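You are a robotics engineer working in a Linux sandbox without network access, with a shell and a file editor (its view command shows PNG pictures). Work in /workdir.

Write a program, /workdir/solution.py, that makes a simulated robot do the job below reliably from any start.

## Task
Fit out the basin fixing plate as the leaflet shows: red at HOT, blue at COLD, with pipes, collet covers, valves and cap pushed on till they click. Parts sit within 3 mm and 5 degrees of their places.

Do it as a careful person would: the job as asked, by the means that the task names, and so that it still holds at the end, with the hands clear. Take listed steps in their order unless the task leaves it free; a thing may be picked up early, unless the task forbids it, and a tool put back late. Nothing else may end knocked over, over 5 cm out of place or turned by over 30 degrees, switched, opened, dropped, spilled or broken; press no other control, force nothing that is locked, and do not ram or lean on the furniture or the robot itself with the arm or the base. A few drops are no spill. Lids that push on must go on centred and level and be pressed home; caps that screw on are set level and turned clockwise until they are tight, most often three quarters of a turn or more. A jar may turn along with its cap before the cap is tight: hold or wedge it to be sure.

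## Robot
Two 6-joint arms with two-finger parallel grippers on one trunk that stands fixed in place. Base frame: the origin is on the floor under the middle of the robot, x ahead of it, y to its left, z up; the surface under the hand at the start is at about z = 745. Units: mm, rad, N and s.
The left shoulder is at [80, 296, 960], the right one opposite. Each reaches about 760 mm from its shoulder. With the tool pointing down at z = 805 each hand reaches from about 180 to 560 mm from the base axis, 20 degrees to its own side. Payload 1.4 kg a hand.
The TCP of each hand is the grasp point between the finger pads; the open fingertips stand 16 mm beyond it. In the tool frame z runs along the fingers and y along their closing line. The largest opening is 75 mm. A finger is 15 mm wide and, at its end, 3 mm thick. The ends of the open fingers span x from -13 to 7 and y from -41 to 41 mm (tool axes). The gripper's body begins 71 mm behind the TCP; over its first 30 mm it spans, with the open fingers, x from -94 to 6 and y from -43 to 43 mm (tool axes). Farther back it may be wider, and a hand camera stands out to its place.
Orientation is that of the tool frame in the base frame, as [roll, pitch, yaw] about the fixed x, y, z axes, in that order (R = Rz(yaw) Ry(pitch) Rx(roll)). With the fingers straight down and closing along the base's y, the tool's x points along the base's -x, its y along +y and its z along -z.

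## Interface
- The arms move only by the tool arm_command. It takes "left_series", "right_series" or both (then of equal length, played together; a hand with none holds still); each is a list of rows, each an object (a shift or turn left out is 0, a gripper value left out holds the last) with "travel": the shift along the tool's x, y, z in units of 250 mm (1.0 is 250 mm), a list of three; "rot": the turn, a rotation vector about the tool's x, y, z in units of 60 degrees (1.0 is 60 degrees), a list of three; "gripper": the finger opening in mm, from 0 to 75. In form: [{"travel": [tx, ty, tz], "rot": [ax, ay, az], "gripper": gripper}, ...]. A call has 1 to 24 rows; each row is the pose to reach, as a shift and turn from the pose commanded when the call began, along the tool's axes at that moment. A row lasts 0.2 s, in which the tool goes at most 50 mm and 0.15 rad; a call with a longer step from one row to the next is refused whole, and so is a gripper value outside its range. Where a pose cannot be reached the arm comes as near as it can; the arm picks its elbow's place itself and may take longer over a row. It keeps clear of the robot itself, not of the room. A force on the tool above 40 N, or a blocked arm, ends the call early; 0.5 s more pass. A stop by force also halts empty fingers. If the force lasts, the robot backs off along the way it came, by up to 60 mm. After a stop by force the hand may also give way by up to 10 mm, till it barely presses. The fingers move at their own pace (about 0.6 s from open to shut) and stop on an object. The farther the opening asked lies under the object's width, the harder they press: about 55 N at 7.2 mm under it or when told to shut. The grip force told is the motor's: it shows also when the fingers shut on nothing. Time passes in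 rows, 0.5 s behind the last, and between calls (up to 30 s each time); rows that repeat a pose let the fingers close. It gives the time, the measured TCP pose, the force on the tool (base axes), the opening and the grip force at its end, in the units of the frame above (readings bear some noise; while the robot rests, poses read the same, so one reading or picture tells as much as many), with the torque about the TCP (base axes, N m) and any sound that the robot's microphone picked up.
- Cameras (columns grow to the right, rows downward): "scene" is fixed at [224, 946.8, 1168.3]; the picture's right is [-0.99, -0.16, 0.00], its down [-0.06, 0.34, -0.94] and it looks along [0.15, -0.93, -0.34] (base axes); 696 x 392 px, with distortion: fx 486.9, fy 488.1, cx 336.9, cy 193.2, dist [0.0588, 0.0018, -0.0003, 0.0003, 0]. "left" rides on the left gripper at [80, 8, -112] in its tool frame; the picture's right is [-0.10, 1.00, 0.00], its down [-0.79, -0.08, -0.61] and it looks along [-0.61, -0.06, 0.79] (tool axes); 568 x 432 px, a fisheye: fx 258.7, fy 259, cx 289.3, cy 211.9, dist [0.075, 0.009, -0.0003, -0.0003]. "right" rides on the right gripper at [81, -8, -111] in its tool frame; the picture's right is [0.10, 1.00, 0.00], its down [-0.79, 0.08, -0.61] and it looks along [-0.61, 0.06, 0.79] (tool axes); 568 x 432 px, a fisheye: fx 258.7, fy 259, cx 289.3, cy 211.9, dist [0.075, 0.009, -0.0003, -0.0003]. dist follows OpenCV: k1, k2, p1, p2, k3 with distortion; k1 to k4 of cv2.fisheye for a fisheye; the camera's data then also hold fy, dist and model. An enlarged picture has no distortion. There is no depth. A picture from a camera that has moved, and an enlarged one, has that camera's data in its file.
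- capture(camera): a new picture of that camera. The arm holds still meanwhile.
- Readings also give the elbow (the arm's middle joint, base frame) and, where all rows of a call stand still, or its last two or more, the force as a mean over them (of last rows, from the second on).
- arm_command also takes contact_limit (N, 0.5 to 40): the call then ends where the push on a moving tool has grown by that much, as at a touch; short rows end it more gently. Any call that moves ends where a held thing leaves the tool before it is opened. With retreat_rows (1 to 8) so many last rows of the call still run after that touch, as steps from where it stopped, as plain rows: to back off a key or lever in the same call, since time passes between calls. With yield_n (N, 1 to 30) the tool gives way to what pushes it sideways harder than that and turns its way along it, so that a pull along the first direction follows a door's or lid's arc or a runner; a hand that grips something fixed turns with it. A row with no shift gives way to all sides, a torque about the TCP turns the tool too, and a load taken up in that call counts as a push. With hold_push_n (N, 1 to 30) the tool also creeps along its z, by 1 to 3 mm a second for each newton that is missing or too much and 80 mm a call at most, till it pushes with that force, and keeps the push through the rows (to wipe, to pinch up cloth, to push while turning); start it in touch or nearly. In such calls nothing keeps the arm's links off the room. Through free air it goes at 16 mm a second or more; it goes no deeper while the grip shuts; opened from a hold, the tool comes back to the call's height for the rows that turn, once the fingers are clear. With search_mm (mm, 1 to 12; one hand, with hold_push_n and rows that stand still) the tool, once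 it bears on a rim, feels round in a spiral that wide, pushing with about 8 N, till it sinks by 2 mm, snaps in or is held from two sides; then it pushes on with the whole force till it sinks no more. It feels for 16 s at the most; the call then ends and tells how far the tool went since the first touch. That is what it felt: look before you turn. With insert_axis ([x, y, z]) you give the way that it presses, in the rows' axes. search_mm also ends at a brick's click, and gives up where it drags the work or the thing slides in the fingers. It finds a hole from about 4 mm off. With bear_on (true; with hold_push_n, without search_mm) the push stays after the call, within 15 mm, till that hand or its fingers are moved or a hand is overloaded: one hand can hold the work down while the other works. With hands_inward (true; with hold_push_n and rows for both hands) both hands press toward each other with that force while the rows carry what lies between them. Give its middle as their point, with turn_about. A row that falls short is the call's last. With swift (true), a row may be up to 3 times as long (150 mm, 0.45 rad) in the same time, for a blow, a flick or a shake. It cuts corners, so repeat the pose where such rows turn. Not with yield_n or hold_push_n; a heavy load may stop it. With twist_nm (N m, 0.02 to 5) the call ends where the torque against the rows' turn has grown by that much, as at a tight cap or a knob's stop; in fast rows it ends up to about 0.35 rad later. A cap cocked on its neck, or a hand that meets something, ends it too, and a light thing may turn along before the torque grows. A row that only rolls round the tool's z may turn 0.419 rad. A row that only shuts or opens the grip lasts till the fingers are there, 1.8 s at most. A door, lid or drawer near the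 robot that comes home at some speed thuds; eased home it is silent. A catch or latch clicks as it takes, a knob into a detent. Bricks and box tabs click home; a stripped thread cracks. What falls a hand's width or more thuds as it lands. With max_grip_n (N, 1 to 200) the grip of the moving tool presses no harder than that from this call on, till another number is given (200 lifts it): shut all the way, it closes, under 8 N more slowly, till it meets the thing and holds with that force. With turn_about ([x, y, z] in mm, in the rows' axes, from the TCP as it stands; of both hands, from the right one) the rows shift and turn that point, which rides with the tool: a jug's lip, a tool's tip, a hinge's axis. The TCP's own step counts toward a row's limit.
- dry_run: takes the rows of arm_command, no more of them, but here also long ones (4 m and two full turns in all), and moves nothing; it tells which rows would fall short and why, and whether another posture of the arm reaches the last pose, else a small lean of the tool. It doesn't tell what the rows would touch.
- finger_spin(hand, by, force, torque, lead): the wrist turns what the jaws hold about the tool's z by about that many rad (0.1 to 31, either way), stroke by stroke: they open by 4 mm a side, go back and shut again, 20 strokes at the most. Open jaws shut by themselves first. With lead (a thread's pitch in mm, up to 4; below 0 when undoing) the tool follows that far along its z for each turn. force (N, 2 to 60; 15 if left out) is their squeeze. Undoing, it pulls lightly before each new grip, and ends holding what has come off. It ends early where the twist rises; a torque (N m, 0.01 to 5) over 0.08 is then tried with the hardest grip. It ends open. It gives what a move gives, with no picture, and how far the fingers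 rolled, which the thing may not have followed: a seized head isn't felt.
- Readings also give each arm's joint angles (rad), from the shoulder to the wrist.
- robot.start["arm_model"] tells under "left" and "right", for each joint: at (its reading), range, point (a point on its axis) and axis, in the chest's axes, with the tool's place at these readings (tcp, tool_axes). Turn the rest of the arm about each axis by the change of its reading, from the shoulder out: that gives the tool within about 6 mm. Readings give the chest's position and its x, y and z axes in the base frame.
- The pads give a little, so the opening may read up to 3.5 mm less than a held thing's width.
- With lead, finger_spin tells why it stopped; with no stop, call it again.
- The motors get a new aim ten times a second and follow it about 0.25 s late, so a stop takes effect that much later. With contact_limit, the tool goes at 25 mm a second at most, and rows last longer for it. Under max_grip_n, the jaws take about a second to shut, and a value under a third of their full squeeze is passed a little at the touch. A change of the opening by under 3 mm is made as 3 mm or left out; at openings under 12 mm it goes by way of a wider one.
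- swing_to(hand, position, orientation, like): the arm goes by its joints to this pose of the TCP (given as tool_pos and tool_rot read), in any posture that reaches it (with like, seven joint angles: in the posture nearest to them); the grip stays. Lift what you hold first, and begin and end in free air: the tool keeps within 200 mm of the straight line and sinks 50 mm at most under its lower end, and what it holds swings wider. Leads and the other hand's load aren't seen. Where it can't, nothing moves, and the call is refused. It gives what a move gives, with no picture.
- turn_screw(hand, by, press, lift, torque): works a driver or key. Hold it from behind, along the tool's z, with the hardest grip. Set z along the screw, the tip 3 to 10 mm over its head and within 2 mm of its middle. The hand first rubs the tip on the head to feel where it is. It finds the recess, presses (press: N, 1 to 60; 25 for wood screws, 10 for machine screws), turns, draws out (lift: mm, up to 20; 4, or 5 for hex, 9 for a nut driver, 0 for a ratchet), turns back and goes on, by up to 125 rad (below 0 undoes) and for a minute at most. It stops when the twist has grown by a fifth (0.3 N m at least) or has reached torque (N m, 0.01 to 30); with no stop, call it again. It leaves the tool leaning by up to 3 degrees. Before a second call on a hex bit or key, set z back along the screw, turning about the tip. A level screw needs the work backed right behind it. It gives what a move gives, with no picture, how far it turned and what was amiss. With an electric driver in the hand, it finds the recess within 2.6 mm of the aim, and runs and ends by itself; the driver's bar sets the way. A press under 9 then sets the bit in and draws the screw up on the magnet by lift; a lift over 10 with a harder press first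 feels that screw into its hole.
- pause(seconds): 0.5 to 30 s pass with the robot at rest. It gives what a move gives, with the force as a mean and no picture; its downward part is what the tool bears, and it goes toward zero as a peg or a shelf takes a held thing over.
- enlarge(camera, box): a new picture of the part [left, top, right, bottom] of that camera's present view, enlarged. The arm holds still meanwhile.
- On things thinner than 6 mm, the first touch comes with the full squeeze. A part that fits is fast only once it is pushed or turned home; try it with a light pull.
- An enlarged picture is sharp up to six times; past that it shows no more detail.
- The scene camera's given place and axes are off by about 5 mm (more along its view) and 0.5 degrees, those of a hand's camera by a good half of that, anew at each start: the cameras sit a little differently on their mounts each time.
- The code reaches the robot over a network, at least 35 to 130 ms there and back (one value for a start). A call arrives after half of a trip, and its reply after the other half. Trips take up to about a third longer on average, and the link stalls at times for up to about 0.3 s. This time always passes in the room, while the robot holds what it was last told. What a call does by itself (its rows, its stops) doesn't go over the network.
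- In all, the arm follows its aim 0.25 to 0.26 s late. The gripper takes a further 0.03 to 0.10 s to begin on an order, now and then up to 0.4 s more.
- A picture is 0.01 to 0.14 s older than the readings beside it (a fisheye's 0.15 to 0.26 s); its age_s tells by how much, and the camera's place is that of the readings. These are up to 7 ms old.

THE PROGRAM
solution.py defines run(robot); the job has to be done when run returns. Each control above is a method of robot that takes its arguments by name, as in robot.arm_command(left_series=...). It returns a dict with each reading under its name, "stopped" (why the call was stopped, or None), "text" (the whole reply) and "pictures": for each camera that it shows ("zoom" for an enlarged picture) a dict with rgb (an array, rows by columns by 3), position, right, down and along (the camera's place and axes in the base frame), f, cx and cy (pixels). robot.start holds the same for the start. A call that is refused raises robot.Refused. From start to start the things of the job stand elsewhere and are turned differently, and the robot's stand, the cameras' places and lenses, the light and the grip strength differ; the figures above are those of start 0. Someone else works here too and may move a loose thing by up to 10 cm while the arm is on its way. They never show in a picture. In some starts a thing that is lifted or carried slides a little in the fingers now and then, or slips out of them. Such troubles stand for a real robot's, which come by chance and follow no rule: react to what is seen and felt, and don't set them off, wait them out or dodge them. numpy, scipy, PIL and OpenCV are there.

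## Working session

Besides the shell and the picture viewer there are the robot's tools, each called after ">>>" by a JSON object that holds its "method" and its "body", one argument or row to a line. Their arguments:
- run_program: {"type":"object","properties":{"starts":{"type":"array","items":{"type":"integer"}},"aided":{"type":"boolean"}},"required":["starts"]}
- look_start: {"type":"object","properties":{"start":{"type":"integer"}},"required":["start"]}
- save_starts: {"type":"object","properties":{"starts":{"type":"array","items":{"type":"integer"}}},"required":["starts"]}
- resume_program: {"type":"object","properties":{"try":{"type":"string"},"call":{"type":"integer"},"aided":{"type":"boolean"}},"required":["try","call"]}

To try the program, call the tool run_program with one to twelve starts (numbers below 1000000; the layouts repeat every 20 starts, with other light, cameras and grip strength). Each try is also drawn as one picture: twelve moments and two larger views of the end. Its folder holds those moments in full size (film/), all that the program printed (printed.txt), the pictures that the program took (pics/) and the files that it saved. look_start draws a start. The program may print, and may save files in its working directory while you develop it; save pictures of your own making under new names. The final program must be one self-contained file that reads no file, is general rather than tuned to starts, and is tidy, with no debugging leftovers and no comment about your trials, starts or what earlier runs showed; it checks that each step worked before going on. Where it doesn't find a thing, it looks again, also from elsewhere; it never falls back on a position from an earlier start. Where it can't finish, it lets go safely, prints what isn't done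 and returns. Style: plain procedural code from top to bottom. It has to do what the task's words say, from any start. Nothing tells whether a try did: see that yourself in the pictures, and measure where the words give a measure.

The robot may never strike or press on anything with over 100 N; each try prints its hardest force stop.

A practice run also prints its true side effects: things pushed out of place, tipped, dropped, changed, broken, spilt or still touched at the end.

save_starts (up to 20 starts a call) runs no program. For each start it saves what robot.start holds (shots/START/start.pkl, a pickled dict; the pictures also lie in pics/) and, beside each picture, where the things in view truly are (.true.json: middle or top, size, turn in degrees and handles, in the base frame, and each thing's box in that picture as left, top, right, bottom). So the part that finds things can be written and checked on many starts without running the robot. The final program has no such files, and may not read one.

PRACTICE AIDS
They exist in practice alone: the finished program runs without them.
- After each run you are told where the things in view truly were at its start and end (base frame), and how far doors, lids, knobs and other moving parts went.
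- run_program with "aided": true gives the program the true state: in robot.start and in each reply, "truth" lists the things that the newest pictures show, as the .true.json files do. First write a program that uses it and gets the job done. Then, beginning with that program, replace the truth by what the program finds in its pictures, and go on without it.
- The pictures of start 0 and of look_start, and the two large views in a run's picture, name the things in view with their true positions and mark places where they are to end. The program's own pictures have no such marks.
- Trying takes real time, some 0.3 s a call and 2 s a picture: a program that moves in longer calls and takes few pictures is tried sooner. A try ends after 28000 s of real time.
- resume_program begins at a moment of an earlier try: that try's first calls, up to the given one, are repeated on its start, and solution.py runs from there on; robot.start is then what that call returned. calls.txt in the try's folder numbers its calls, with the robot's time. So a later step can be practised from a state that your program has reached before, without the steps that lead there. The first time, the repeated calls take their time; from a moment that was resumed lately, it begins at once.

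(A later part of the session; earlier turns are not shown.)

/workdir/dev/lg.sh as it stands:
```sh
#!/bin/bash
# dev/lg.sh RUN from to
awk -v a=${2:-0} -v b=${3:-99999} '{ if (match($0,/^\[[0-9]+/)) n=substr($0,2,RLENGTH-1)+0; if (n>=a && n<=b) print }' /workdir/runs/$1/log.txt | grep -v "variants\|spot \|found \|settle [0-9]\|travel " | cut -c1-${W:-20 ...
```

View /workdir/runs/029_start104/film.png

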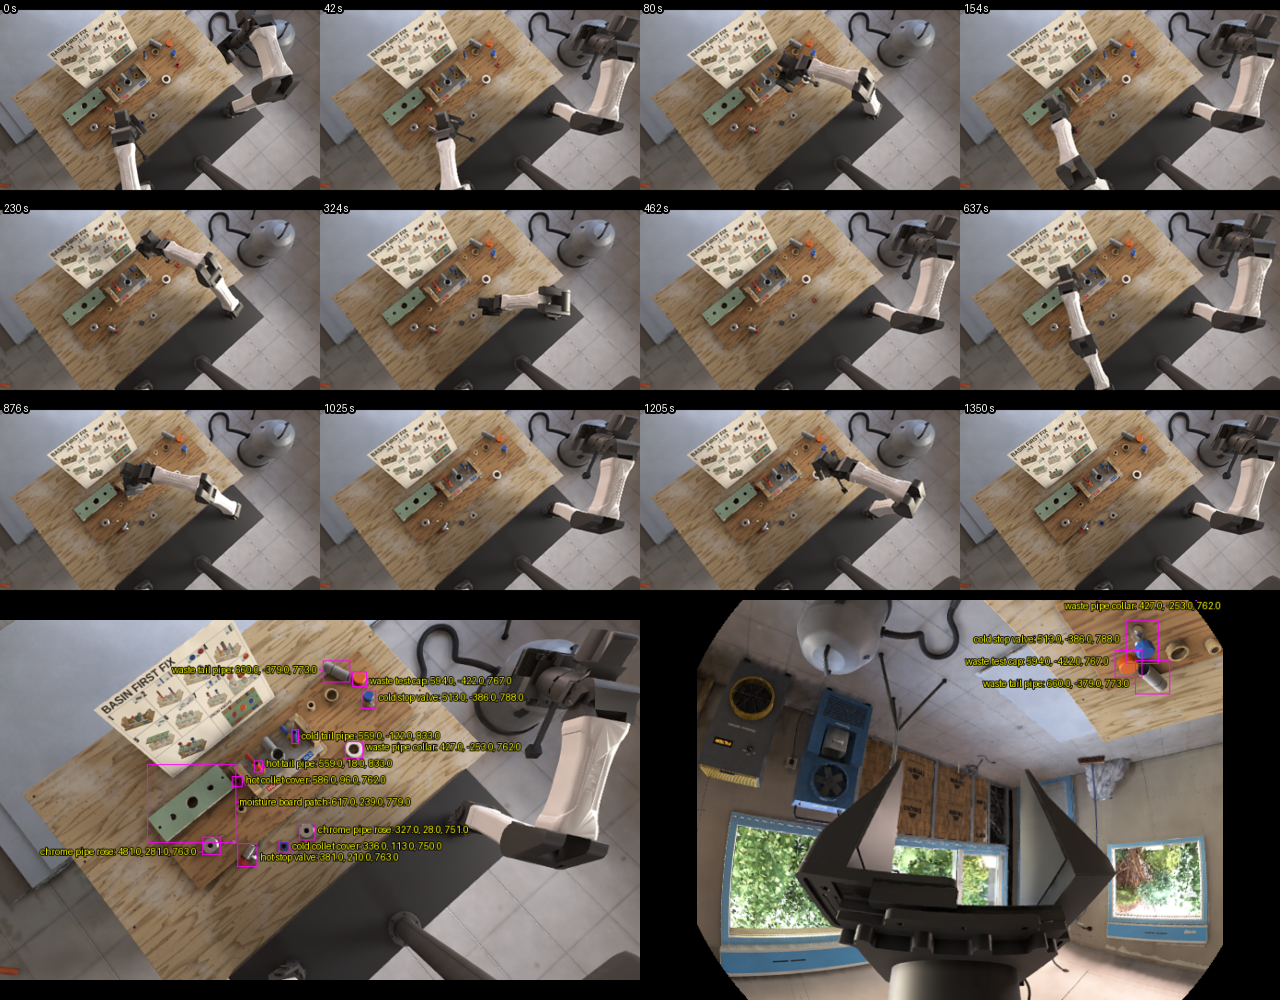

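```bash
cd /workdir && W=170 dev/lg.sh 029_start104 80 165
```

```text
[81 198s]   anchor 0.62 [-0.1  0.7  0.4] 0.53 [-0.1 -0.1 -0. ]
[81 198s]   home? red pipe 0.61 [-3.2  1.2  0.1  2.2 -0.9] twist -14.98
[81 198s] ==== red pipe True
[81 198s] plan blue pipe 5.17 [('right', 38, 'seat')] spots 2 rounds 0
[86 227s]   confirm blue pipe 0.67 0.77 [  65.1 -189.4    2.6    1.     0.5] moved [1.  1.9]
[90 237s]   at grasp [ 0.6  0.2 -0.4] 0.44 [-8.2 -2.1 -0.9]
[91 238s]    gripped [  67.1 -188.2    2.1   -0.2   -0.4] F [-2.6 -0.8  0.7] lag [  4.8  15.   -9.4 -10.2 -11.6   2.4] w 13.1
[92 241s]    lifted [  65.  -188.3   36.     0.6   -0.2] F [ 0.   0.2 -4.5] lag [  3.6 -34.5 -16.    9.4  -7.1   1.5] w 13.1
[97 249s]   anchor 0.55 [-1.1  0.2 -0. ] 0.61 [-0.4  0.  -0.1]
[97 249s]   in hand [0.6, 0.6, 0.6] shift [-2.1  0.2  0.8] turn [-0.1  1.8  0.5]
[97 249s]   seat 0.0 [-1.4  0.5  0.1  0.1 -0.1] moved [-0.1  0.   0. ]
[101 258s]   settled [0.6 0.2 0.4] 1.99
[102 261s]   stroke 0 [-0.7 -0.5 -7.3]
[102 261s]    stroke [ -1.9 -70.   42.7   2.8   1.1] F [-4.2 -1.6  1.9] lag [-2.  24.3  1.6  8.4 -1.4  1.5] w 13.1
[103 264s]    down [ -0.5 -69.7  29.    0.1  -0.3] F [7.1 2.5 1.9] lag [  6.4 -10.5  16.8 -23.   13.4   9.1] w 13.1
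[104 266s]    press 10 [ -2.5 -70.7  26.4   0.5  -0. ] F [-3.2 -2.7  8.9] lag [ -0.4  71.4  44.3 114.3   7.7   0.1] w 13.1
[105 268s]    press 16 [ -5.3 -71.7  23.9   1.1   0.2] F [-0.5  0.8 15.8] lag [ -1.1 111.8  67.3 178.5   9.5   0.5] w 13.1
[106 270s]    >> arm_command {} ['heard: snap']
[106 270s]    press 22 [ -8.2 -73.2  19.3   1.6   0.5] F [-1.6 -0.5 20.9] lag [  0.8 149.1  86.5 243.8  13.6   1.4] w 13.1
[107 272s]    eased [ -1.5 -69.8  26.8   0.1  -0.2] F [-5.7 -3.4 -0.1] lag [ 0.1 17.   1.5 17.9 -0.2 -2.7] w 13.1
[111 276s]   anchor 0.55 [-0.5  0.2  0.6] 0.61 [-0.2 -0.1 -0.1]
[111 276s]   home? blue pipe 0.63 [ 0.2 -0.   0.1 -0.1  0.1] twist 15.34
[111 276s] ==== blue pipe True
[111 276s] plan red collet cover 9.85 [('right', 8, ([-307, -115, -12], 0)), ('left', 30, 'seat')] spots 38 rounds 1
[114 286s]   confirm red collet cover 0.73 0.88 [-105.4 -317.4    0.1   -0.5   -0.1] moved [1.8 1.2]
[120 301s]   at grasp [0.4 0.1 0.3] 0.11 [ 0.  -1.1  2.2]
[121 302s]    gripped [-105.1 -318.1    0.2   -0.1    0.3] F [-0.3 -0.6  3.2] lag [  1.4  15.8  11.2 -13.8 -10.1  -5. ] w 28.7
[122 306s]    lifted [-108.8 -318.    36.7    1.     0.3] F [ 0.4 -0.6 -3.8] lag [  1.  -28.6 -15.1   6.   -5.5  -2.2] w 28.7
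[125 310s]   in hand [0.63, 0.63, 0.63] shift [-0.2  0.3  0.1] turn [ 0.1 -0.2 -0.3]
[128 319s]    set down [-308.6 -116.9  -12.1   -0.1    0. ] F [-0.6  0.   4.8] lag [  2.   24.9   8.6 -20.    4.8  -6.3] w 28.7
[130 324s] plan red collet cover 5.15 [('left', 30, 'seat')] spots 38 rounds 0
[136 344s]   confirm red collet cover 0.73 0.61 [-308.5 -119.1  -12.    -0.1    0.1] moved [2.2 0.6]
[141 356s]   at grasp [-0.3  0.5 -0.2] 0.24 [ 0.5 -0.5  2.6]
[142 357s]    gripped [-307.9 -119.2  -11.8   -0.     0. ] F [ 0.2 -0.6  3.2] lag [  1.3  13.4  14.1  -4.8 -10.5   1.4] w 26.8
[143 360s]    lifted [-308.7 -117.9   27.2    0.    -0.1] F [ 0.7  0.6 -3.6] lag [  2.2 -23.6 -20.2  16.8  -2.5   0.7] w 26.8
[150 373s]   anchor 0.6 [-0.6 -0.2  0.7] 0.5 [-0.2 -0.3 -0. ]
[150 373s]   in hand [0.58, 0.58, 0.57] shift [-0.3  0.6 -0.4] turn [ 0.  -3.5  0. ]
[150 373s]   seat 0.0 [-0.5 69.9 28.8  0.1 -0.1] moved [0.  0.1 0.2]
[158 390s]   settled [ 0.5 -0.1 -1.3] 0.6
[159 392s]   stroke 0 [ 3.8 -1.4 -0.8]
[159 392s]    stroke [  3.4  68.4 123.1  -0.6   0.7] F [ 6.4 -2.3  6.3] lag [ 0.8 31.4  1.7  8.5  3.7 -6.8] w 26.6
[160 394s]    press 3 [  1.8  68.6 123.5  -0.1   0.5] F [-8.5  3.3 -0.8] lag [-1.1  2.8 41.8 -4.3  2.2 -3. ] w 26.6
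[161 396s]    press 6 [  3.   68.1 121.8  -0.6   0.7] F [ 6.8 -2.4  8.6] lag [ 1.7 49.1 -3.3 57.7 -0.2 -2.1] w 26.6
[162 398s]    press 9 [  2.3  68.4 122.1  -0.4   0.6] F [-4.   2.7  6.2] lag [ 0.9 66.9 14.6 73.6  0.  -3.1] w 26.6
[163 400s]    eased [  3.3  67.9 124.1  -0.7   0.8] F [-4.7  1.5 -0.6] lag [ 0.9 -4.   3.8  0.1 -0.2 -2.4] w 26.6
[163 400s] PRINT Trying again: a place is out of reach.
[163 400s] lay down red collet cover [-266.3 -154.6  -11.9   -0.2    0.3] 0.16 1.0
```

```bash
cd /workdir && W=170 dev/lg.sh 029_start104 163 215; sed -n 148,200p runs/029_start104/calls.txt | cut -c1-200
```

```text
[163 400s]    eased [  3.3  67.9 124.1  -0.7   0.8] F [-4.7  1.5 -0.6] lag [ 0.9 -4.   3.8  0.1 -0.2 -2.4] w 26.6
[163 400s] PRINT Trying again: a place is out of reach.
[163 400s] lay down red collet cover [-266.3 -154.6  -11.9   -0.2    0.3] 0.16 1.0
[169 420s]    set down [-266.2 -155.   -11.4   -0.3    0.8] F [-1.1  4.3  1.5] lag [  2.9  22.9  -2.8 -13.4   1.3  -0.5] w 26.6
[181 449s] plan red collet cover 4.64 [('left', 30, 'seat')] spots 38 rounds 0
[185 472s]   confirm red collet cover 0.71 0.85 [-268.3 -154.5  -12.     0.     0. ] moved [2.5 9.4]
[192 489s]   at grasp [-1.5 -0.3 -0.3] 0.54 [-3.1  3.1  0.2]
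[193 490s]    gripped [-268.8 -154.   -12.6   -0.     0. ] F [-1.3  1.   1.2] lag [-7.   9.4  1.8 -0.2  4.7  5.6] w 28.7
[194 494s]    lifted [-270.9 -151.2   24.3    0.5   -0.8] F [-0.3 -0.5 -2.3] lag [ -4.1 -30.4 -16.7   9.9   4.7   3.6] w 28.7
[203 510s]   anchor 0.39 [-2.8 -3.4 -0.1] 0.55 [-0.3 -0.3 -0. ]
[203 510s]   in hand [0.61, 0.6, 0.61] shift [ 1.3  0.4 -0.2] turn [-0.1 -0.5  0. ]
[203 510s]   seat 0.0 [-3.4 66.7 28.2  0.2 -0.2] moved [-0.6 -0.   0.3]
[205 516s]   settled [ 0.5 -0.2 -0. ] 0.87
[206 519s]   stroke 0 [ 0.5 -0.5 -1.9]
[206 519s]    stroke [ -2.5  65.8 121.3   1.2   0.2] F [-10.8   3.8   1.2] lag [-0.1 38.8  0.7 -4.2 -2.4 -3.7] w 28.7
[207 521s]    press 3 [ -4.5  66.6 117.6   1.7  -0. ] F [ 4.8 -2.   1.9] lag [ 3.1 16.1  4.9 17.6  0.6 -0.8] w 28.7
[208 523s]    eased [ -3.3  66.1 120.5   1.4   0.1] F [ 2.4 -1.2  1. ] lag [ 0.5 -2.   9.7 -6.2  0.6 -0.2] w 28.7
[214 531s]   anchor 0.27 [-2.1 -3.  -1.1] 0.55 [-0.3 -0.3 -0. ]
[214 531s]   in hand [0.61, 0.6, 0.61] shift [-0.1 -0.1 -0.1] turn [-0.  -0.5  0. ]
[214 531s]   seat 0.0 [-3.6 66.1 27.2  0.4 -0.3] moved [-1.6 -1.   0.3]
148 373.1 s arm_command
149 373.4 s enlarge
150 373.8 s enlarge
151 376.7 s arm_command
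152 378.5 s arm_command
153 380.5 s arm_command
154 382.4 s arm_command
155 384.2 s arm_command
156 386.0 s arm_command
157 387.8 s arm_command
158 389.6 s arm_command
159 392.2 s arm_command
160 394.2 s arm_command
161 396.2 s arm_command
162 398.3 s arm_command
163 400.1 s arm_command
164 409.2 s arm_command
165 412.1 s arm_command
166 413.9 s arm_command
167 416.1 s arm_command
168 417.9 s arm_command
169 419.7 s arm_command
170 420.9 s arm_command
171 424.1 s arm_command
172 429.9 s arm_command
173 432.4 s arm_command
174 438.2 s arm_command
175 439.6 s arm_command
176 440.8 s arm_command
177 441.0 s capture
178 444.3 s arm_command
179 444.5 s capture
180 449.4 s arm_command
181 449.7 s capture
182 461.7 s arm_command
183 467.5 s arm_command
184 471.9 s arm_command
185 472.2 s enlarge
186 477.4 s arm_command
187 479.2 s arm_command
188 481.7 s arm_command
189 483.6 s arm_command
190 485.4 s arm_command
191 487.2 s arm_command
192 489.1 s arm_command
193 490.3 s arm_command
194 493.6 s arm_command
195 499.4 s arm_command
196 501.0 s arm_command
197 503.2 s arm_command
198 505.0 s arm_command
199 506.8 s arm_command
200 508.6 s arm_command
```

```bash
cd /workdir && cat dev/src/50_arm.py
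```

```text
# ---------------------------------------------------------------- the arms

JOINT_LOW = np.array([-2.583, -1.536, 0.035, -1.536, 0.035, -2.059])
JOINT_HIGH = np.array([3.019, 2.059, 3.054, 1.536, 3.107, 2.059])
UPPER_ARM, FOREARM, WRIST = 264.0, np.array([245.0, 0, 60]), 74.0
TOOL_OFFSET = np.array([44.0, 0, 166.3])
TOOL_AXES = np.array([[0, 0, 1.0], [0, 1, 0], [-1, 0, 0]])
STIFFNESS = np.array([80, 80, 80, 10, 10, 10.0])
TRAIL = np.array([[-4, -26, -12, -11, -10, -11], [4, 18, 9, 10, 10, 11]]) / 1000
LEAST_STEP = np.array([0.002, 0.003, 0.005, 0.003, 0.003, 0.003])
SAG = np.array([0.0009, 0.0013, 0.004])
PLAY = np.array([0.0028, 0.001, 0.0002, 0.0005, 0.002, 0.0007])
ERROR_SPREAD = np.r_[[0.04] * 6, [0.001] * 3, [0.0005] * 6, [0.004] * 3, [4.0] * 3, [0.005] * 3, [1.5] * 3]

WORLD = {}
ARM = {}
PART = {}
#D TRACE = []


class Trouble(Exception):
    """A step did not work out."""


def tool_axes(azimuth, tilt):
    """The tool pointing down, leaned by tilt so that it points toward the azimuth, the camera behind it."""
    return (turn(Z, azimuth) @ turn(Y, 180 - tilt))[:3, :3]


def chain(hand, q):
    """Points of the shoulder, elbow, forearm's end and wrist, and the tool's pose, in the robot's frame."""
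    side = SIDE[hand]
    R = spin(-side * q[0] * Z)
    shoulder = np.array([60, 300 * side, 960]) + 20 * R[:, 0]
    elbow = shoulder + R @ spin(q[1] * Y) @ (UPPER_ARM * Z)
    R = R @ spin((q[1] + q[2] - np.pi / 2) * Y)
    end = elbow + R @ FOREARM
    R = R @ spin(q[3] * Y)
    wrist = end + WRIST * R[:, 0]
    R = R @ spin(side * (q[4] - np.pi / 2) * Z) @ TOOL_AXES @ spin(-side * q[5] * Z)
    return np.array([shoulder, elbow, end, wrist]), pose(wrist + R @ TOOL_OFFSET, R)


def joints_for(hand, T):
    """Joint angles for a tool pose in the robot's frame, or for many; NaN where the pose is too far."""
    side = SIDE[hand]
    x, y, z = np.moveaxis(T[..., :3, 3] - T[..., :3, :3] @ TOOL_OFFSET - (60, 300 * side, 960), -1, 0)
    swing = np.arctan2(y, x)
    cos, sin = np.cos(swing)[..., None], np.sin(swing)[..., None]
    ahead, across, above = cos * T[..., 0, :3] + sin * T[..., 1, :3], cos * T[..., 1, :3] - sin * T[..., 0, :3], T[..., 2, :3]
    pitch, yaw = np.arctan2(-above[..., 2], ahead[..., 2]), np.arcsin(across[..., 2].clip(-1, 1))
    below = -np.sin(pitch)[..., None] * ahead - np.cos(pitch)[..., None] * above
    out, up = np.hypot(x, y) - 20 - WRIST * np.cos(pitch), z + WRIST * np.sin(pitch)
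    fore = np.linalg.norm(FOREARM)
    cosine = (out ** 2 + up ** 2 - UPPER_ARM ** 2 - fore ** 2) / (2 * UPPER_ARM * fore)
    bend = np.where(abs(cosine) <= 1, np.arccos(cosine.clip(-1, 1)), np.nan)
    shoulder = np.arctan2(out, up) - np.arctan2(fore * np.sin(bend), UPPER_ARM + fore * np.cos(bend))
    elbow = bend + np.arctan2(FOREARM[2], FOREARM[0])
    return np.stack([-side * swing, shoulder, elbow, pitch - shoulder - elbow + np.pi / 2,
                     np.pi / 2 + side * yaw, side * np.arctan2(below[..., 1], below[..., 0])], -1)


def joint_error(hand, q, lean, error):
    """True minus read joint angles: offsets, sag under the arm's weight and play against the last move."""
    points, T = chain(hand, q)
    weights = np.vstack([(points[:-1] + points[1:]) / 2, apply(T, (-44, 0, -100))])
    radial = np.array([np.cos(q[0]), -SIDE[hand] * np.sin(q[0]), 0])
    load = [((weights[j:] - points[j]) @ radial) @ np.array([14, 10, 4.5, 10])[j:] / 1000 for j in range(3)]
    return error[:6] + np.r_[0, (SAG + error[6:9]) * load, 0, 0] - (PLAY + error[9:15]) * lean


def true_base(hand, error):
    return WORLD["base"] @ nudged(np.eye(4), error[21:27], np.array([60, 300 * SIDE[hand], 900]))


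def true_tool(hand, q, lean, error):
    return true_base(hand, error) @ chain(hand, q + joint_error(hand, q, lean, error))[1]


def true_mount(hand, error):
    return pose(error[18:21]) @ ARM[hand]["mount"] @ pose(axes=spin(error[15:18]))


def tool(hand):
    """Where the tool truly is, in the work frame."""
    arm = ARM[hand]
    return true_tool(hand, arm["q"], arm["lean"], arm["error"])


def motor_angles(hand, T):
    """The readings at which the tool is truly at T, with the joints in the middle of their play."""
    error = ARM[hand]["error"]
    q = joints_for(hand, inverse(true_base(hand, error)) @ T)
    return q if np.isnan(q).any() else q - joint_error(hand, q - error[:6], 0, error)


def posture(hand):
    """The present joint angles without their play."""
    return ARM[hand]["q"] - PLAY * ARM[hand]["lean"]


def motion_matrix(hand, q, point):
    """How each joint turns the tool (first three rows) and shifts a point of it (last three), in the work frame."""
    T = true_tool(hand, q, 0, ARM[hand]["error"])
    steps = [true_tool(hand, q + 1e-4 * joint, 0, ARM[hand]["error"]) @ inverse(T) for joint in np.eye(6)]
    return np.array([np.r_[spin_of(S[:3, :3]), apply(S, point) - point] for S in steps]).T / 1e-4


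def ease(q):
    """How far (rad) joint angles stay from the joints' ends and from a stretched elbow."""
    return np.nan_to_num(np.minimum(np.minimum(q - JOINT_LOW, JOINT_HIGH - q).min(-1), (q[..., 2] - 0.45) / 2), nan=-1.0)


def read_pose(reply, hand):
    return pose(reply[hand + "_tool_pos"], Rotation.from_euler("xyz", reply[hand + "_tool_rot"]).as_matrix())


def heard(*sounds):
    """How often such sounds have been heard so far."""
    return sum(any(sound in line for sound in sounds) for line in WORLD["heard"])


def take_readings(reply):
    WORLD["heard"] += [line for line in reply["text"].splitlines() if line.startswith("heard")]
    for hand, arm in ARM.items():
        q = joints_for(hand, read_pose(reply, hand))
        if np.isnan(q).any():
            q = np.delete(reply[hand + "_joint angles"], 2)
        arm["lean"] = np.clip(arm["lean"] + (q - arm["q"]) / np.maximum(PLAY, 0.001), -1, 1)
        arm.update(q=q, opening=reply[hand + "_gripper_width"])
        #D arm.update(force=np.array(reply[hand + "_contact_force"]))
    return reply


def wake(robot):
    scene = robot.start["pictures"]["scene"]
    WORLD.update(base=np.eye(4), plate=np.eye(4), leaflet=[], scene=dict(lens_of(scene), T=camera_pose(scene)), heard=[])
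    for hand in SIDE:
        T, picture = read_pose(robot.start, hand), robot.start["pictures"][hand]
        ARM[hand] = dict(q=joints_for(hand, T), lean=np.zeros(6), aim=T, trail=TRAIL.copy(),
                         error=np.zeros(len(ERROR_SPREAD)), part=None, held=None, load=0.0, astray=False, cast=np.zeros(2),
                         mount=inverse(T) @ camera_pose(picture), lens=lens_of(picture))
    take_readings(robot.start)


def send(robot, hand, aims, grip=None, **options):
    """Plays commanded tool poses (robot's frame); tells whether they ran to their end."""
    arm = ARM[hand]
    steps = []
    for aim in aims:
        last = steps[-1] if steps else arm["aim"]
        distance, degrees = apart(last, aim)
        count = int(max(distance / 48, degrees / 8.3)) + 1
        steps += [between(last, aim, (k + 1) / count) for k in range(count)]
    for first in range(0, len(steps), 24):
        moves = [inverse(arm["aim"]) @ T for T in steps[first:first + 24]]
        rows = [{"travel": (T[:3, 3] / 250).tolist(), "rot": (spin_of(T[:3, :3]) * 3 / np.pi).tolist()} for T in moves]
        if grip is not None:
            rows[0]["gripper"] = float(grip)
        reply = take_readings(robot.arm_command(**{hand + "_series": rows}, **options))
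        arm["aim"] = steps[first:first + 24][-1]
        if reply["stopped"] or "out of reach" in reply["text"]:
            arm.update(aim=chain(hand, arm["q"] + arm["trail"].mean(0))[1], astray=True)
            return False
    return True


def regain_aim(robot, hand):
    """After a stop the commanded pose is known only roughly; in free air this sets it anew."""
    arm = ARM[hand]
    if not arm["astray"]:
        return
    try:
        take_readings(robot.swing_to(hand=hand, position=arm["aim"][:3, 3].tolist(), like=np.insert(arm["q"], 2, 0).tolist(),
                                     orientation=Rotation.from_matrix(arm["aim"][:3, :3]).as_euler("xyz").tolist()))
        arm["astray"] = False
        #D log('   regained', hand, (joints_for(hand, arm['aim']) - arm['q']) * 1000)
    except robot.Refused:
        pass


def give(hand, q, force, point=np.zeros(3)):
    """How far the joints' aims have to lie beyond q for a point of the tool to push with a force (N, work frame)."""
    T = true_tool(hand, q, 0, ARM[hand]["error"])
    return motion_matrix(hand, q, apply(T, point))[3:].T @ force / 1000 / STIFFNESS


def check_grip(hand):
    arm = ARM[hand]
    part = arm["part"]
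    if part and part["kind"] == "patch" and heard("crash") and not part["broken"]:
        part["broken"] = True
        raise Trouble("the patch broke")
    if part and arm["opening"] < WIDTH[part["kind"]] - 7:
        part["last"] = held_pose(hand)
        arm.update(part=None, held=None, load=0.0)
        raise Trouble(f"the {part['name']} slipped out of the fingers")


def follow(robot, hand, path, rest=4, grip=None, free=True):
    """Takes the joints through a list of postures, aiming ahead of each joint by what its friction, play and load take.

    After a move through free air it notes how far each joint trailed in the direction in which it went.
    """
    arm = ARM[hand]
    start = last = posture(hand)
    centre = apply(arm["held"], arm["part"]["body"]["middle"]) if arm["part"] else np.zeros(3)
    sag = [give(hand, q, arm["load"] * Z, centre) if arm["load"] else 0 for q in [start, *path]]
    way, aims, middle = np.zeros(6), [], arm["trail"].mean(0)
    lag = np.nan_to_num(joints_for(hand, arm["aim"]) - arm["q"] - sag[0])
    still = arm["q"] + middle + 0.6 * (lag.clip(*arm["trail"]) - middle)
    for q, extra in zip(path, sag[1:]):
        moving = abs(q - last) > 0.0015
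        way, last = np.where(moving, np.sign(q - last), way), np.where(moving, q, last)
        aims.append(chain(hand, np.where(way == 0, still, q + way * PLAY + np.where(way < 0, *arm["trail"])) + extra)[1])
    #D before = arm["q"], lag
    done = send(robot, hand, aims + aims[-1:] * rest, grip)
    #D TRACE.append(dict(n=_ST['n'], hand=hand, start=before[0], lag0=before[1], want=path[-1] - start, way=way, q=arm["q"], aim=joints_for(hand, aims[-1]), miss=path[-1] - posture(hand), trail=arm["trail"].copy(), force=arm["force"], done=done, free=free, rest=rest, rows=len(path), part=arm["part"] and arm["part"]["kind"], unit=give(hand, path[-1], Z, centre), load=arm["load"]))
    if done:
        went = way * (posture(hand) - start) > 0.0015
        arm["lean"] = np.where(went & (abs(path[-1] - start) > 0.02), way, arm["lean"])
        if free and rest:
            arm["astray"] = arm["astray"] or abs(path[-1] - posture(hand)).max() > 0.08
            miss = (path[-1] - posture(hand)).clip(-0.03, 0.03)
            change = np.where(went, 0.5 * miss, 0.6 * miss + way * LEAST_STEP / 2)
            arm["trail"] = arm["trail"] + np.array([way < 0, way > 0]) * change
    check_grip(hand)
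    return done


def glide(robot, hand, T, pace=8.0, **options):
    """Moves the tool on a straight line, by about pace mm a row."""
    start = tool(hand)
    distance, degrees = apart(start, T)
    count = int(max(distance, 4 * degrees) / pace) + 1
    path = [motor_angles(hand, between(start, T, (k + 1) / count)) for k in range(count)]
    if np.isnan(path).any():
        raise Trouble("a place is out of reach")
    return follow(robot, hand, path, **options)


def settle(robot, hand, T, point, within=0.5, height=1.0, degrees=1.0, tries=10):
    """Brings a point that the tool carries to where it is with the tool at T, moving as few joints as will do.

    Joints that stick or jump are used less from then on, and the limits widen from try to try.
    """
    weight, doubt = np.r_[[57.3 / degrees] * 3, 1 / within, 1 / within, 1 / height], LEAST_STEP / 2
    for attempt in range(tries + 1):
        off = T @ inverse(tool(hand))
        miss = weight * np.r_[spin_of(off[:3, :3]), point - apply(inverse(off), point)]
        #D log('      settle', attempt, miss / weight * np.repeat([57.3, 1], 3))
        near = max(np.linalg.norm(miss[:3]), np.linalg.norm(miss[3:5]), abs(miss[5])) < 1 + attempt / 12
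        if near or attempt == tries:
            return near
        motion = weight[:, None] * motion_matrix(hand, posture(hand), point)
        plans = []
        for chosen in np.array(np.meshgrid(*[(0, 1)] * 6)).reshape(6, -1).T[1:]:
            step = np.linalg.lstsq(motion * chosen, miss, rcond=None)[0] * chosen
            step = np.sign(step) * np.maximum(abs(step), LEAST_STEP)
            left = miss - motion @ step
            askew = max(np.linalg.norm(left[:3]) - 1, 0)
            plans.append((left @ left + 30 * askew ** 2 + ((motion * chosen * doubt) ** 2).sum(), step))
        step = min(plans, key=lambda plan: plan[0])[1]
        aim = posture(hand) + step
        follow(robot, hand, [aim], rest=4)
        doubt = np.where(step == 0, doubt, np.sqrt(0.7 * doubt ** 2 + 0.3 * (aim - posture(hand)) ** 2))


def joint_line(start, end, step=0.09):
    count = int(abs(end - start).max() / step) + 1
    shares = np.sin(np.linspace(0, np.pi / 2, int(count * 1.3) + 2)[1:]) ** 2
    return [start + share * (end - start) for share in shares]


def snap(robot, camera, point=None, radius=None):
    """A picture of a camera; with a point, an enlarged one of the ball of that radius round it."""
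    arm = ARM.get(camera)
    if point is None:
        picture = robot.capture(camera=camera)["pictures"][camera]
    else:
        lens = dict(arm["lens"], T=tool(camera) @ true_mount(camera, arm["error"])) if arm else WORLD["scene"]
        ball = project(lens, point + radius * unit(np.array(np.meshgrid(*[(-1.0, 0, 1)] * 3)).reshape(3, -1).T))
        size = lens["size"]
        low, high = np.clip(ball.min(0), 0, np.subtract(size, 40)), np.clip(ball.max(0), 40, size)
        picture = robot.enlarge(camera=camera, box=[int(v) for v in (*low, *high)])["pictures"]["zoom"]
    view = dict(make_view(picture, camera_pose(picture)), camera=camera)
    arms = [thing for hand in ARM if hand != camera for thing in arm_shapes(hand, ARM[hand]["q"])]
    if not arm:
        return dict(view, T=WORLD["scene"]["T"], hand=arms)
    q = joints_for(camera, view["T"] @ inverse(arm["mount"]))
    view = placed(dict(view, q=arm["q"] if np.isnan(q).any() else q, lean=arm["lean"], opening=arm["opening"]))
    return dict(view, hand=view["hand"] + arms)


def placed(view):
    """Sets a view's true camera pose, and the hand that shows in it, from its readings."""
    hand = view["camera"]
    view["tool"] = true_tool(hand, view["q"], view["lean"], ARM[hand]["error"])
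    view["T"] = view["tool"] @ true_mount(hand, ARM[hand]["error"])
    view["hand"] = fingers(view["tool"], view["opening"]) + [(solid(PALM[hand]["hulls"][:2]), view["tool"])]
    return view


def fingers(T, opening):
    return [(FINGERS[side], T @ pose((0, side * opening / 2, 0))) for side in (1, -1)]


def hand_shapes(hand, T, opening):
    return fingers(T, opening) + [(PALM[hand], T)]


def arm_shapes(hand, q):
    """The whole arm in a posture, roughly."""
    joints = apply(WORLD["base"], chain(hand, q)[0])
    links = [(link, pose(a, aligned(Z, b - a))) for link, a, b in zip(LINKS, joints, joints[1:])]
    return links + hand_shapes(hand, true_tool(hand, q, ARM[hand]["lean"], ARM[hand]["error"]), ARM[hand]["opening"])


def held_pose(hand):
    return tool(hand) @ ARM[hand]["held"]


def is_parked(hand):
    return abs(posture(hand) - ARM[hand]["parked"]).max() < 0.15


def in_the_way(hand):
    """All that a hand has to keep clear of, with the other arm and its load."""
    other = ARM[OTHER[hand]]
    load = [(other["part"]["body"], held_pose(OTHER[hand]))] if other["part"] else []
    return things() + arm_shapes(OTHER[hand], other["q"]) + load
```

```bash
cd /workdir && W=170 dev/lg.sh 029_start104 215 362
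```

```text
[217 541s]   settled [ 0.4 -0.3 -0.7] 1.12
[218 543s]   stroke 1 [-0.4  0.2 -4.2]
[218 543s]    stroke [ -3.4  65.8 118.    1.    0.7] F [-2.7  1.8  1.5] lag [ 1.3 26.8 -3.  -3.4 -1.5 -5.2] w 28.7
[219 546s]    press 3 [ -4.9  66.4 115.5   1.3   0.6] F [ 3.9 -1.5  2. ] lag [ 1.7 24.8 -7.1 27.4  0.3 -3.5] w 28.7
[220 547s]    eased [ -3.6  65.8 118.3   1.    0.7] F [-1.  -0.1 -0.2] lag [-0.9  1.9 -0.2 -0.5 -0.  -2.3] w 28.7
[222 552s]   watch 10 0.9 50.0 17.2
[227 560s]   anchor 0.08 [0. 0. 0.] 0.56 [-0.3 -0.2  0. ] 0.48 [0.4 0.5 0.5]
[227 560s]   in hand [0.53, 0.53, 0.52] shift [-5.1  0.4  2.6] turn [0.1 2.4 0.1]
[227 560s]   seat 0.0 [ 0.2 70.1 27.9  0.2 -0. ] moved [ 0.2 -0.  -0.1]
[237 585s]   settled [-0.5  0.2  0.5] 2.22
[238 587s]   stroke 2 [ 1.1 -0.4  2.8]
[238 587s]    stroke [  1.6  69.7 125.7   1.8  -0.8] F [ 4.1 -0.6  8.1] lag [ 2.3 49.4 -2.9 -3.5  1.4  5.1] w 28.7
[239 590s]    press 3 [  1.7  69.6 125.    1.8  -0.7] F [-0.4  0.7  4.1] lag [ 0.8 28.1  2.1 24.3 -1.9  0.9] w 28.7
[240 592s]    press 6 [  1.3  69.7 124.7   1.9  -0.8] F [-9.9  4.8  3.2] lag [-0.8 48.1 14.  45.  -5.8  0.3] w 28.7
[241 594s]    press 9 [  1.2  69.8 124.3   1.9  -0.8] F [-0.5  0.8  8.5] lag [ 0.6 67.3 25.8 67.4 -6.9  1.6] w 28.7
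[242 595s]    eased [  1.7  69.6 125.4   1.8  -0.7] F [-0.4 -0.2  0.4] lag [ 2.6  3.2  5.2 -7.3  1.8  0.7] w 28.7
[251 608s]   anchor 0.58 [-1.8 -2.1  0.7] 0.53 [-0.2 -0.3 -0. ] 0.49 [0.4 0.5 0.6]
[251 608s]   in hand [0.66, 0.66, 0.66] shift [ 4.9 -0.3 -2.4] turn [-0.2  4.   0.5]
[251 608s]   seat 0.0 [-1.5 68.  28.6  0.  -0.1] moved [ 0.2  0.  -0.1]
[261 631s]   settled [-28.8   1.8  -6.9] 14.11
[261 631s] PRINT Trying again: the red collet cover cannot be held upright over its seat.
[263 639s] lay down red collet cover [-266.3 -154.6  -11.7   -0.3    1.1] 0.23 1.0
[264 650s]    regained left [ -15.3   70.3 -130.   -96.8   33.6   -0.2]
[271 668s]    set down [-267.6 -153.1  -12.6   -0.8    1.8] F [-1.3  2.5  7.9] lag [ -2.   45.7  11.6 -20.9  -1.3  -7.7] w 28.7
[282 698s] plan red collet cover 5.03 [('left', 30, 'seat')] spots 38 rounds 0
[286 719s]   confirm red collet cover 0.72 0.87 [-269.5 -153.8  -12.     0.1    0.2] moved [2.4 9.2]
[291 731s]   at grasp [ 0.6 -0.9 -0.2] 1.9 [-0.5  0.7  1.1]
[292 732s]    gripped [-270.2 -153.7  -11.9    0.     0.2] F [-2.8  4.3  1.4] lag [ -4.3   9.2   0.4  -2.2 -12.4  -7.3] w 28.1
[293 736s]    lifted [-268.1 -157.1   28.1   -0.3    0.8] F [-1.1  0.  -2.9] lag [ -2.7 -26.4 -24.2  13.3  -7.9  -4.4] w 28.1
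[302 753s]   anchor 0.05 [0. 0. 0.] 0.05 [0. 0. 0.]
[302 753s]   in hand [0.59, 0.59, 0.59] shift [ 1.   0.4 -0.4] turn [-0.1 -0.3 -0. ]
[302 753s]   seat 0.0 [ 0.9 70.2 28.9  0.3 -0.2] moved [0.8 0.  0.9]
[307 764s]   settled [0.5 0.1 0.4] 0.25
[308 766s]   stroke 0 [ 1.8 -0.7 -3.7]
[308 766s]    stroke [  3.2  69.2 120.2   0.6  -0.3] F [ 0.9 -0.2  2.3] lag [-1.2 26.2  4.4 -4.3 -3.   4.8] w 28.1
[309 768s]    press 3 [ -0.3  70.7 116.2   1.4  -0.7] F [ 0.  -0.1  0.3] lag [  0.3  23.4 -14.1  27.2  -2.5   2.1] w 28.1
[310 770s]    eased [  0.   70.6 117.7   1.3  -0.6] F [-7.8  4.6 -2.8] lag [-2.3 -1.5 -5.8  0.5 -2.4  2.1] w 28.1
[311 773s]    down [  2.3  67.5 103.2   0.2   0.2] F [12.  -4.8  0.5] lag [  1.2 -34.   14.3 -14.8  -8.8 -10.4] w 27.9
[312 775s]    down [ 3.6 67.2 92.1 -0.3  0.4] F [10.7 -4.6  0.7] lag [  1.  -27.3  12.  -10.7  13.6  -9.7] w 27.9
[313 778s]    down [ 2.6 69.6 76.8 -0.1 -0.3] F [-1.5  0.7  1.5] lag [-1.7 25.1  2.6 -6.6  4.4 -7.5] w 27.9
[314 780s]    down [ 3.  68.1 64.2 -0.1  0. ] F [-1.   0.6  3.3] lag [  0.3  26.1  10.9 -13.1 -11.7  -2.1] w 27.9
[315 783s]    down [ 8.7 65.9 63.1 -1.6  0.6] F [ 3.2 -0.8  6.8] lag [ 0.2 36.8 18.1 -2.4 11.2 -1. ] w 27.9
[316 785s]    press 6 [ 8.3 66.1 62.7 -1.5  0.6] F [ 4.8 -1.5  7.3] lag [ 0.3 41.7 12.7 60.4 -2.7  2.6] w 27.9
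[317 787s]    eased [ 9.8 65.5 64.4 -1.8  0.7] F [0.1 0.  0.7] lag [-0.2 -3.5 -4.7  3.4 -2.   1.4] w 27.9
[318 789s]    down [ 9.3 65.7 63.7 -1.6  0.6] F [-1.5  0.2  4.8] lag [-0.1 35.4 21.6 16.7 -1.8  1.8] w 27.9
[319 792s]    press 6 [ 8.9 65.9 63.5 -1.6  0.6] F [-1.2  0.8  5.5] lag [-0.1 41.2 13.8 60.  -5.4  1.3] w 27.9
[320 793s]    eased [ 9.7 65.5 64.5 -1.7  0.7] F [-7.5  2.9 -1.1] lag [-1.1 -1.5 -8.5  5.2 -2.4  2.4] w 27.9
[321 796s]    down [ 8.7 66.  62.7 -1.5  0.6] F [ 3.9 -2.   6.8] lag [-0.4 37.  17.7  8.1 -1.5  3.4] w 27.9
[322 798s]    press 6 [ 8.5 66.  62.9 -1.5  0.6] F [-2.   1.5  5.7] lag [ 0.  40.2 15.6 58.9 -5.4  1.4] w 27.9
[323 800s]    eased [ 9.4 65.6 63.8 -1.8  0.7] F [ 2.8 -0.2  1.7] lag [ -0.8   1.5 -13.9   9.7  -0.9   1.9] w 27.9
[324 802s]    down [ 9.1 65.6 63.5 -1.6  0.7] F [ 1.1 -1.3  5.6] lag [ 0.7 35.3 20.6 17.6 11.3  1.2] w 27.9
[325 804s]    press 6 [ 8.8 65.9 63.3 -1.5  0.6] F [ 1.1 -0.3  5.4] lag [-1.8 41.  14.6 59.7 -2.2  3.3] w 27.9
[326 806s]    eased [ 8.9 65.8 64.3 -1.5  0.6] F [-2.3  0.8 -0.7] lag [ 0.5  0.3 -8.6  0.5 -0.4  1.9] w 27.9
[327 808s]    press 10 [ 6.8 66.6 62.7 -1.   0.4] F [-6.9  2.4  7.7] lag [-0.3 67.3 29.7 92.3 -7.7  2.5] w 27.9
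[328 810s]    press 16 [ 4.5 67.5 61.  -0.3  0.1] F [-4.6  3.2 13.3] lag [ -1.2 102.9  65.8 127.5 -11.    1.2] w 27.9
[329 812s]    press 22 [ 3.2 67.6 59.3  0.2  0.2] F [-3.1  2.7 18.9] lag [ -1.6 140.9  92.6 170.1 -15.8  -5.6] w 27.9
[330 814s]    press 28 [-0.6 69.  52.2  1.2 -0.1] F [ 1.4 -0.5 24.5] lag [  1.1 174.9 108.7 216.5 -16.4 -10.6] w 27.9
[331 816s]    press 34 [-2.3 68.2 48.6  1.8  0.7] F [-0.5  0.5 30.2] lag [  5.8 213.1 122.4 261.9   2.7 -11.1] w 26.8
[332 818s]    eased [ 3.7 65.  60.8  0.3  1.6] F [-11.2   5.5   0.6] lag [-0.  12.3  5.9  4.6  1.  -2.6] w 26.8
[336 823s]   anchor 0.12 [0. 0. 0.] 0.05 [0. 0. 0.]
[336 823s]   home? red collet cover 0.1 [ 0.9  3.1  7.1  1.1 -0.7] twist 135.23
[339 827s]   anchor 0.08 [0. 0. 0.] 0.05 [0. 0. 0.]
[339 827s]   home? red collet cover 0.12 [ 1.2  3.3  7.7  1.2 -1.7] twist 135.21
[342 832s]   anchor 0.07 [0. 0. 0.] 0.08 [0. 0. 0.]
[342 832s]   home? red collet cover 0.13 [ 0.   2.8  7.4  2.5 -3.8] twist 135.55
[345 838s]   anchor 0.07 [0. 0. 0.] 0.03 [0. 0. 0.]
[345 838s]   home? red collet cover 0.13 [-0.3  2.5  7.6  2.7 -5.7] twist 135.88
[352 853s] pick up red collet cover None
[352 853s] pick up red collet cover None
[357 876s] plan red collet cover 9.84 [('left', -22, ([-278, 425, -12], 0)), ('left', 30, 'seat')] spots 38 rounds 4
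[362 894s]   confirm red collet cover 0.2 0.0 [-194.5  238.5    2.     4.    19.3] moved [ 16.4 153.6]
```

```bash
cd /workdir && grep -nE '^\[(15[0-9]|16[0-4]|25[0-9]|26[0-9]) ' runs/029_start104/log.txt | cut -c1-220; cat dev/lg.sh; grep -iE 'force|side|stop' runs/029_start104/printed.txt | head
```

```text
166:[150 373s]   anchor 0.6 [-0.6 -0.2  0.7] 0.5 [-0.2 -0.3 -0. ]
167:[150 373s]   in hand [0.58, 0.58, 0.57] shift [-0.3  0.6 -0.4] turn [ 0.  -3.5  0. ]
168:[150 373s]   seat 0.0 [-0.5 69.9 28.8  0.1 -0.1] moved [0.  0.1 0.2]
169:[150 373s]       settle 0 [ 1.1  3.4 -0.   0.6 -0.5 -6.3]
170:[151 377s]       settle 1 [-0.3 -0.1  0.2  5.4  1.3  1.6]
171:[152 378s]       settle 2 [-0.4  2.3 -0.2 -2.9  2.1 -8.1]
172:[153 380s]       settle 3 [ 1.   1.  -0.1 -1.8 -0.2 -2.7]
173:[154 382s]       settle 4 [ 0.8  0.4  1.5 -1.2  0.8  3.6]
174:[155 384s]       settle 5 [ 0.8  1.1  2.1 -2.9  1.  -2.1]
175:[156 386s]       settle 6 [ 1.2  0.9  0.5 -2.5  1.6 -2.6]
176:[157 388s]       settle 7 [ 0.6 -0.5  0.6  3.  -0.8 -0. ]
177:[158 390s]       settle 8 [ 0.7  0.2  1.1 -0.5  0.1  1.3]
178:[158 390s]   settled [ 0.5 -0.1 -1.3] 0.6
179:[159 392s]   stroke 0 [ 3.8 -1.4 -0.8]
180:[159 392s]    stroke [  3.4  68.4 123.1  -0.6   0.7] F [ 6.4 -2.3  6.3] lag [ 0.8 31.4  1.7  8.5  3.7 -6.8] w 26.6
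181:[160 394s]    press 3 [  1.8  68.6 123.5  -0.1   0.5] F [-8.5  3.3 -0.8] lag [-1.1  2.8 41.8 -4.3  2.2 -3. ] w 26.6
182:[161 396s]    press 6 [  3.   68.1 121.8  -0.6   0.7] F [ 6.8 -2.4  8.6] lag [ 1.7 49.1 -3.3 57.7 -0.2 -2.1] w 26.6
183:[162 398s]    press 9 [  2.3  68.4 122.1  -0.4   0.6] F [-4.   2.7  6.2] lag [ 0.9 66.9 14.6 73.6  0.  -3.1] w 26.6
184:[163 400s]    eased [  3.3  67.9 124.1  -0.7   0.8] F [-4.7  1.5 -0.6] lag [ 0.9 -4.   3.8  0.1 -0.2 -2.4] w 26.6
185:[163 400s] PRINT Trying again: a place is out of reach.
186:[163 400s] lay down red collet cover [-266.3 -154.6  -11.9   -0.2    0.3] 0.16 1.0
187:[163 400s]    travel left (0.15, 0) 7.11 [ 1.  25.1]
275:[251 608s]   anchor 0.58 [-1.8 -2.1  0.7] 0.53 [-0.2 -0.3 -0. ] 0.49 [0.4 0.5 0.6]
276:[251 608s]   in hand [0.66, 0.66, 0.66] shift [ 4.9 -0.3 -2.4] turn [-0.2  4.   0.5]
277:[251 608s]   seat 0.0 [-1.5 68.  28.6  0.  -0.1] moved [ 0.2  0.  -0.1]
278:[251 608s]       settle 0 [-0.8 -4.2 -0.4 -3.9 -0.7 -4.9]
279:[252 615s]       settle 1 [ 0.2 -2.6  0.5 20.1 -8.2  9.1]
280:[253 617s]       settle 2 [-0.5 -4.2  0.5 18.5 -7.6 11.2]
281:[254 618s]       settle 3 [-0.9 -5.5  0.5 18.5 -7.5 11. ]
282:[255 620s]       settle 4 [-0.9 -5.4  0.5 18.3 -7.6 10.7]
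283:[256 622s]       settle 5 [ -2.7  -6.2  -0.5  16.8 -10.    8.8]
284:[257 624s]       settle 6 [-3.5 -7.7 -0.2 17.  -9.5  8.3]
285:[258 626s]       settle 7 [-3.9 -9.2 -0.1 20.2 -6.4  7.9]
286:[259 628s]       settle 8 [ -4.  -10.9  -0.   22.9  -5.4   7.3]
287:[260 629s]       settle 9 [ -3.8 -12.3   0.1  25.7  -3.8   7. ]
288:[261 631s]       settle 10 [ -4.2 -13.4   0.2  28.8  -1.8   6.9]
289:[261 631s]   settled [-28.8   1.8  -6.9] 14.11
290:[261 631s] PRINT Trying again: the red collet cover cannot be held upright over its seat.
291:[261 631s]    travel right (0, 0) 7.11 [11.6 25.1]
292:[263 639s] lay down red collet cover [-266.3 -154.6  -11.7   -0.3    1.1] 0.23 1.0
293:[264 650s]    regained left [ -15.3   70.3 -130.   -96.8   33.6   -0.2]
294:[264 650s]    travel left (0, 0) 2.67 [ 3.4 25.1]
295:[266 659s]       settle 0 [-0.2  0.9 -0.7 -3.3 -0.6  2.8]
296:[267 661s]       settle 1 [ 0.6  0.3 -0.1 -0.7  2.1 -7.1]
297:[268 663s]       settle 2 [ 1.4  0.7 -0.1  0.8 -0.4 -1.2]
298:[269 665s]       settle 3 [ 1.2  0.7 -0.1  1.  -0.8 -1.1]
#!/bin/bash
# dev/lg.sh RUN from to
awk -v a=${2:-0} -v b=${3:-99999} '{ if (match($0,/^\[[0-9]+/)) n=substr($0,2,RLENGTH-1)+0; if (n>=a && n<=b) print }' /workdir/runs/$1/log.txt | grep -v "variants\|spot \|found \|settle [0-9]\|travel " | cut -c1-${W:-200}
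Stopped: the red collet cover could not be fitted.
```

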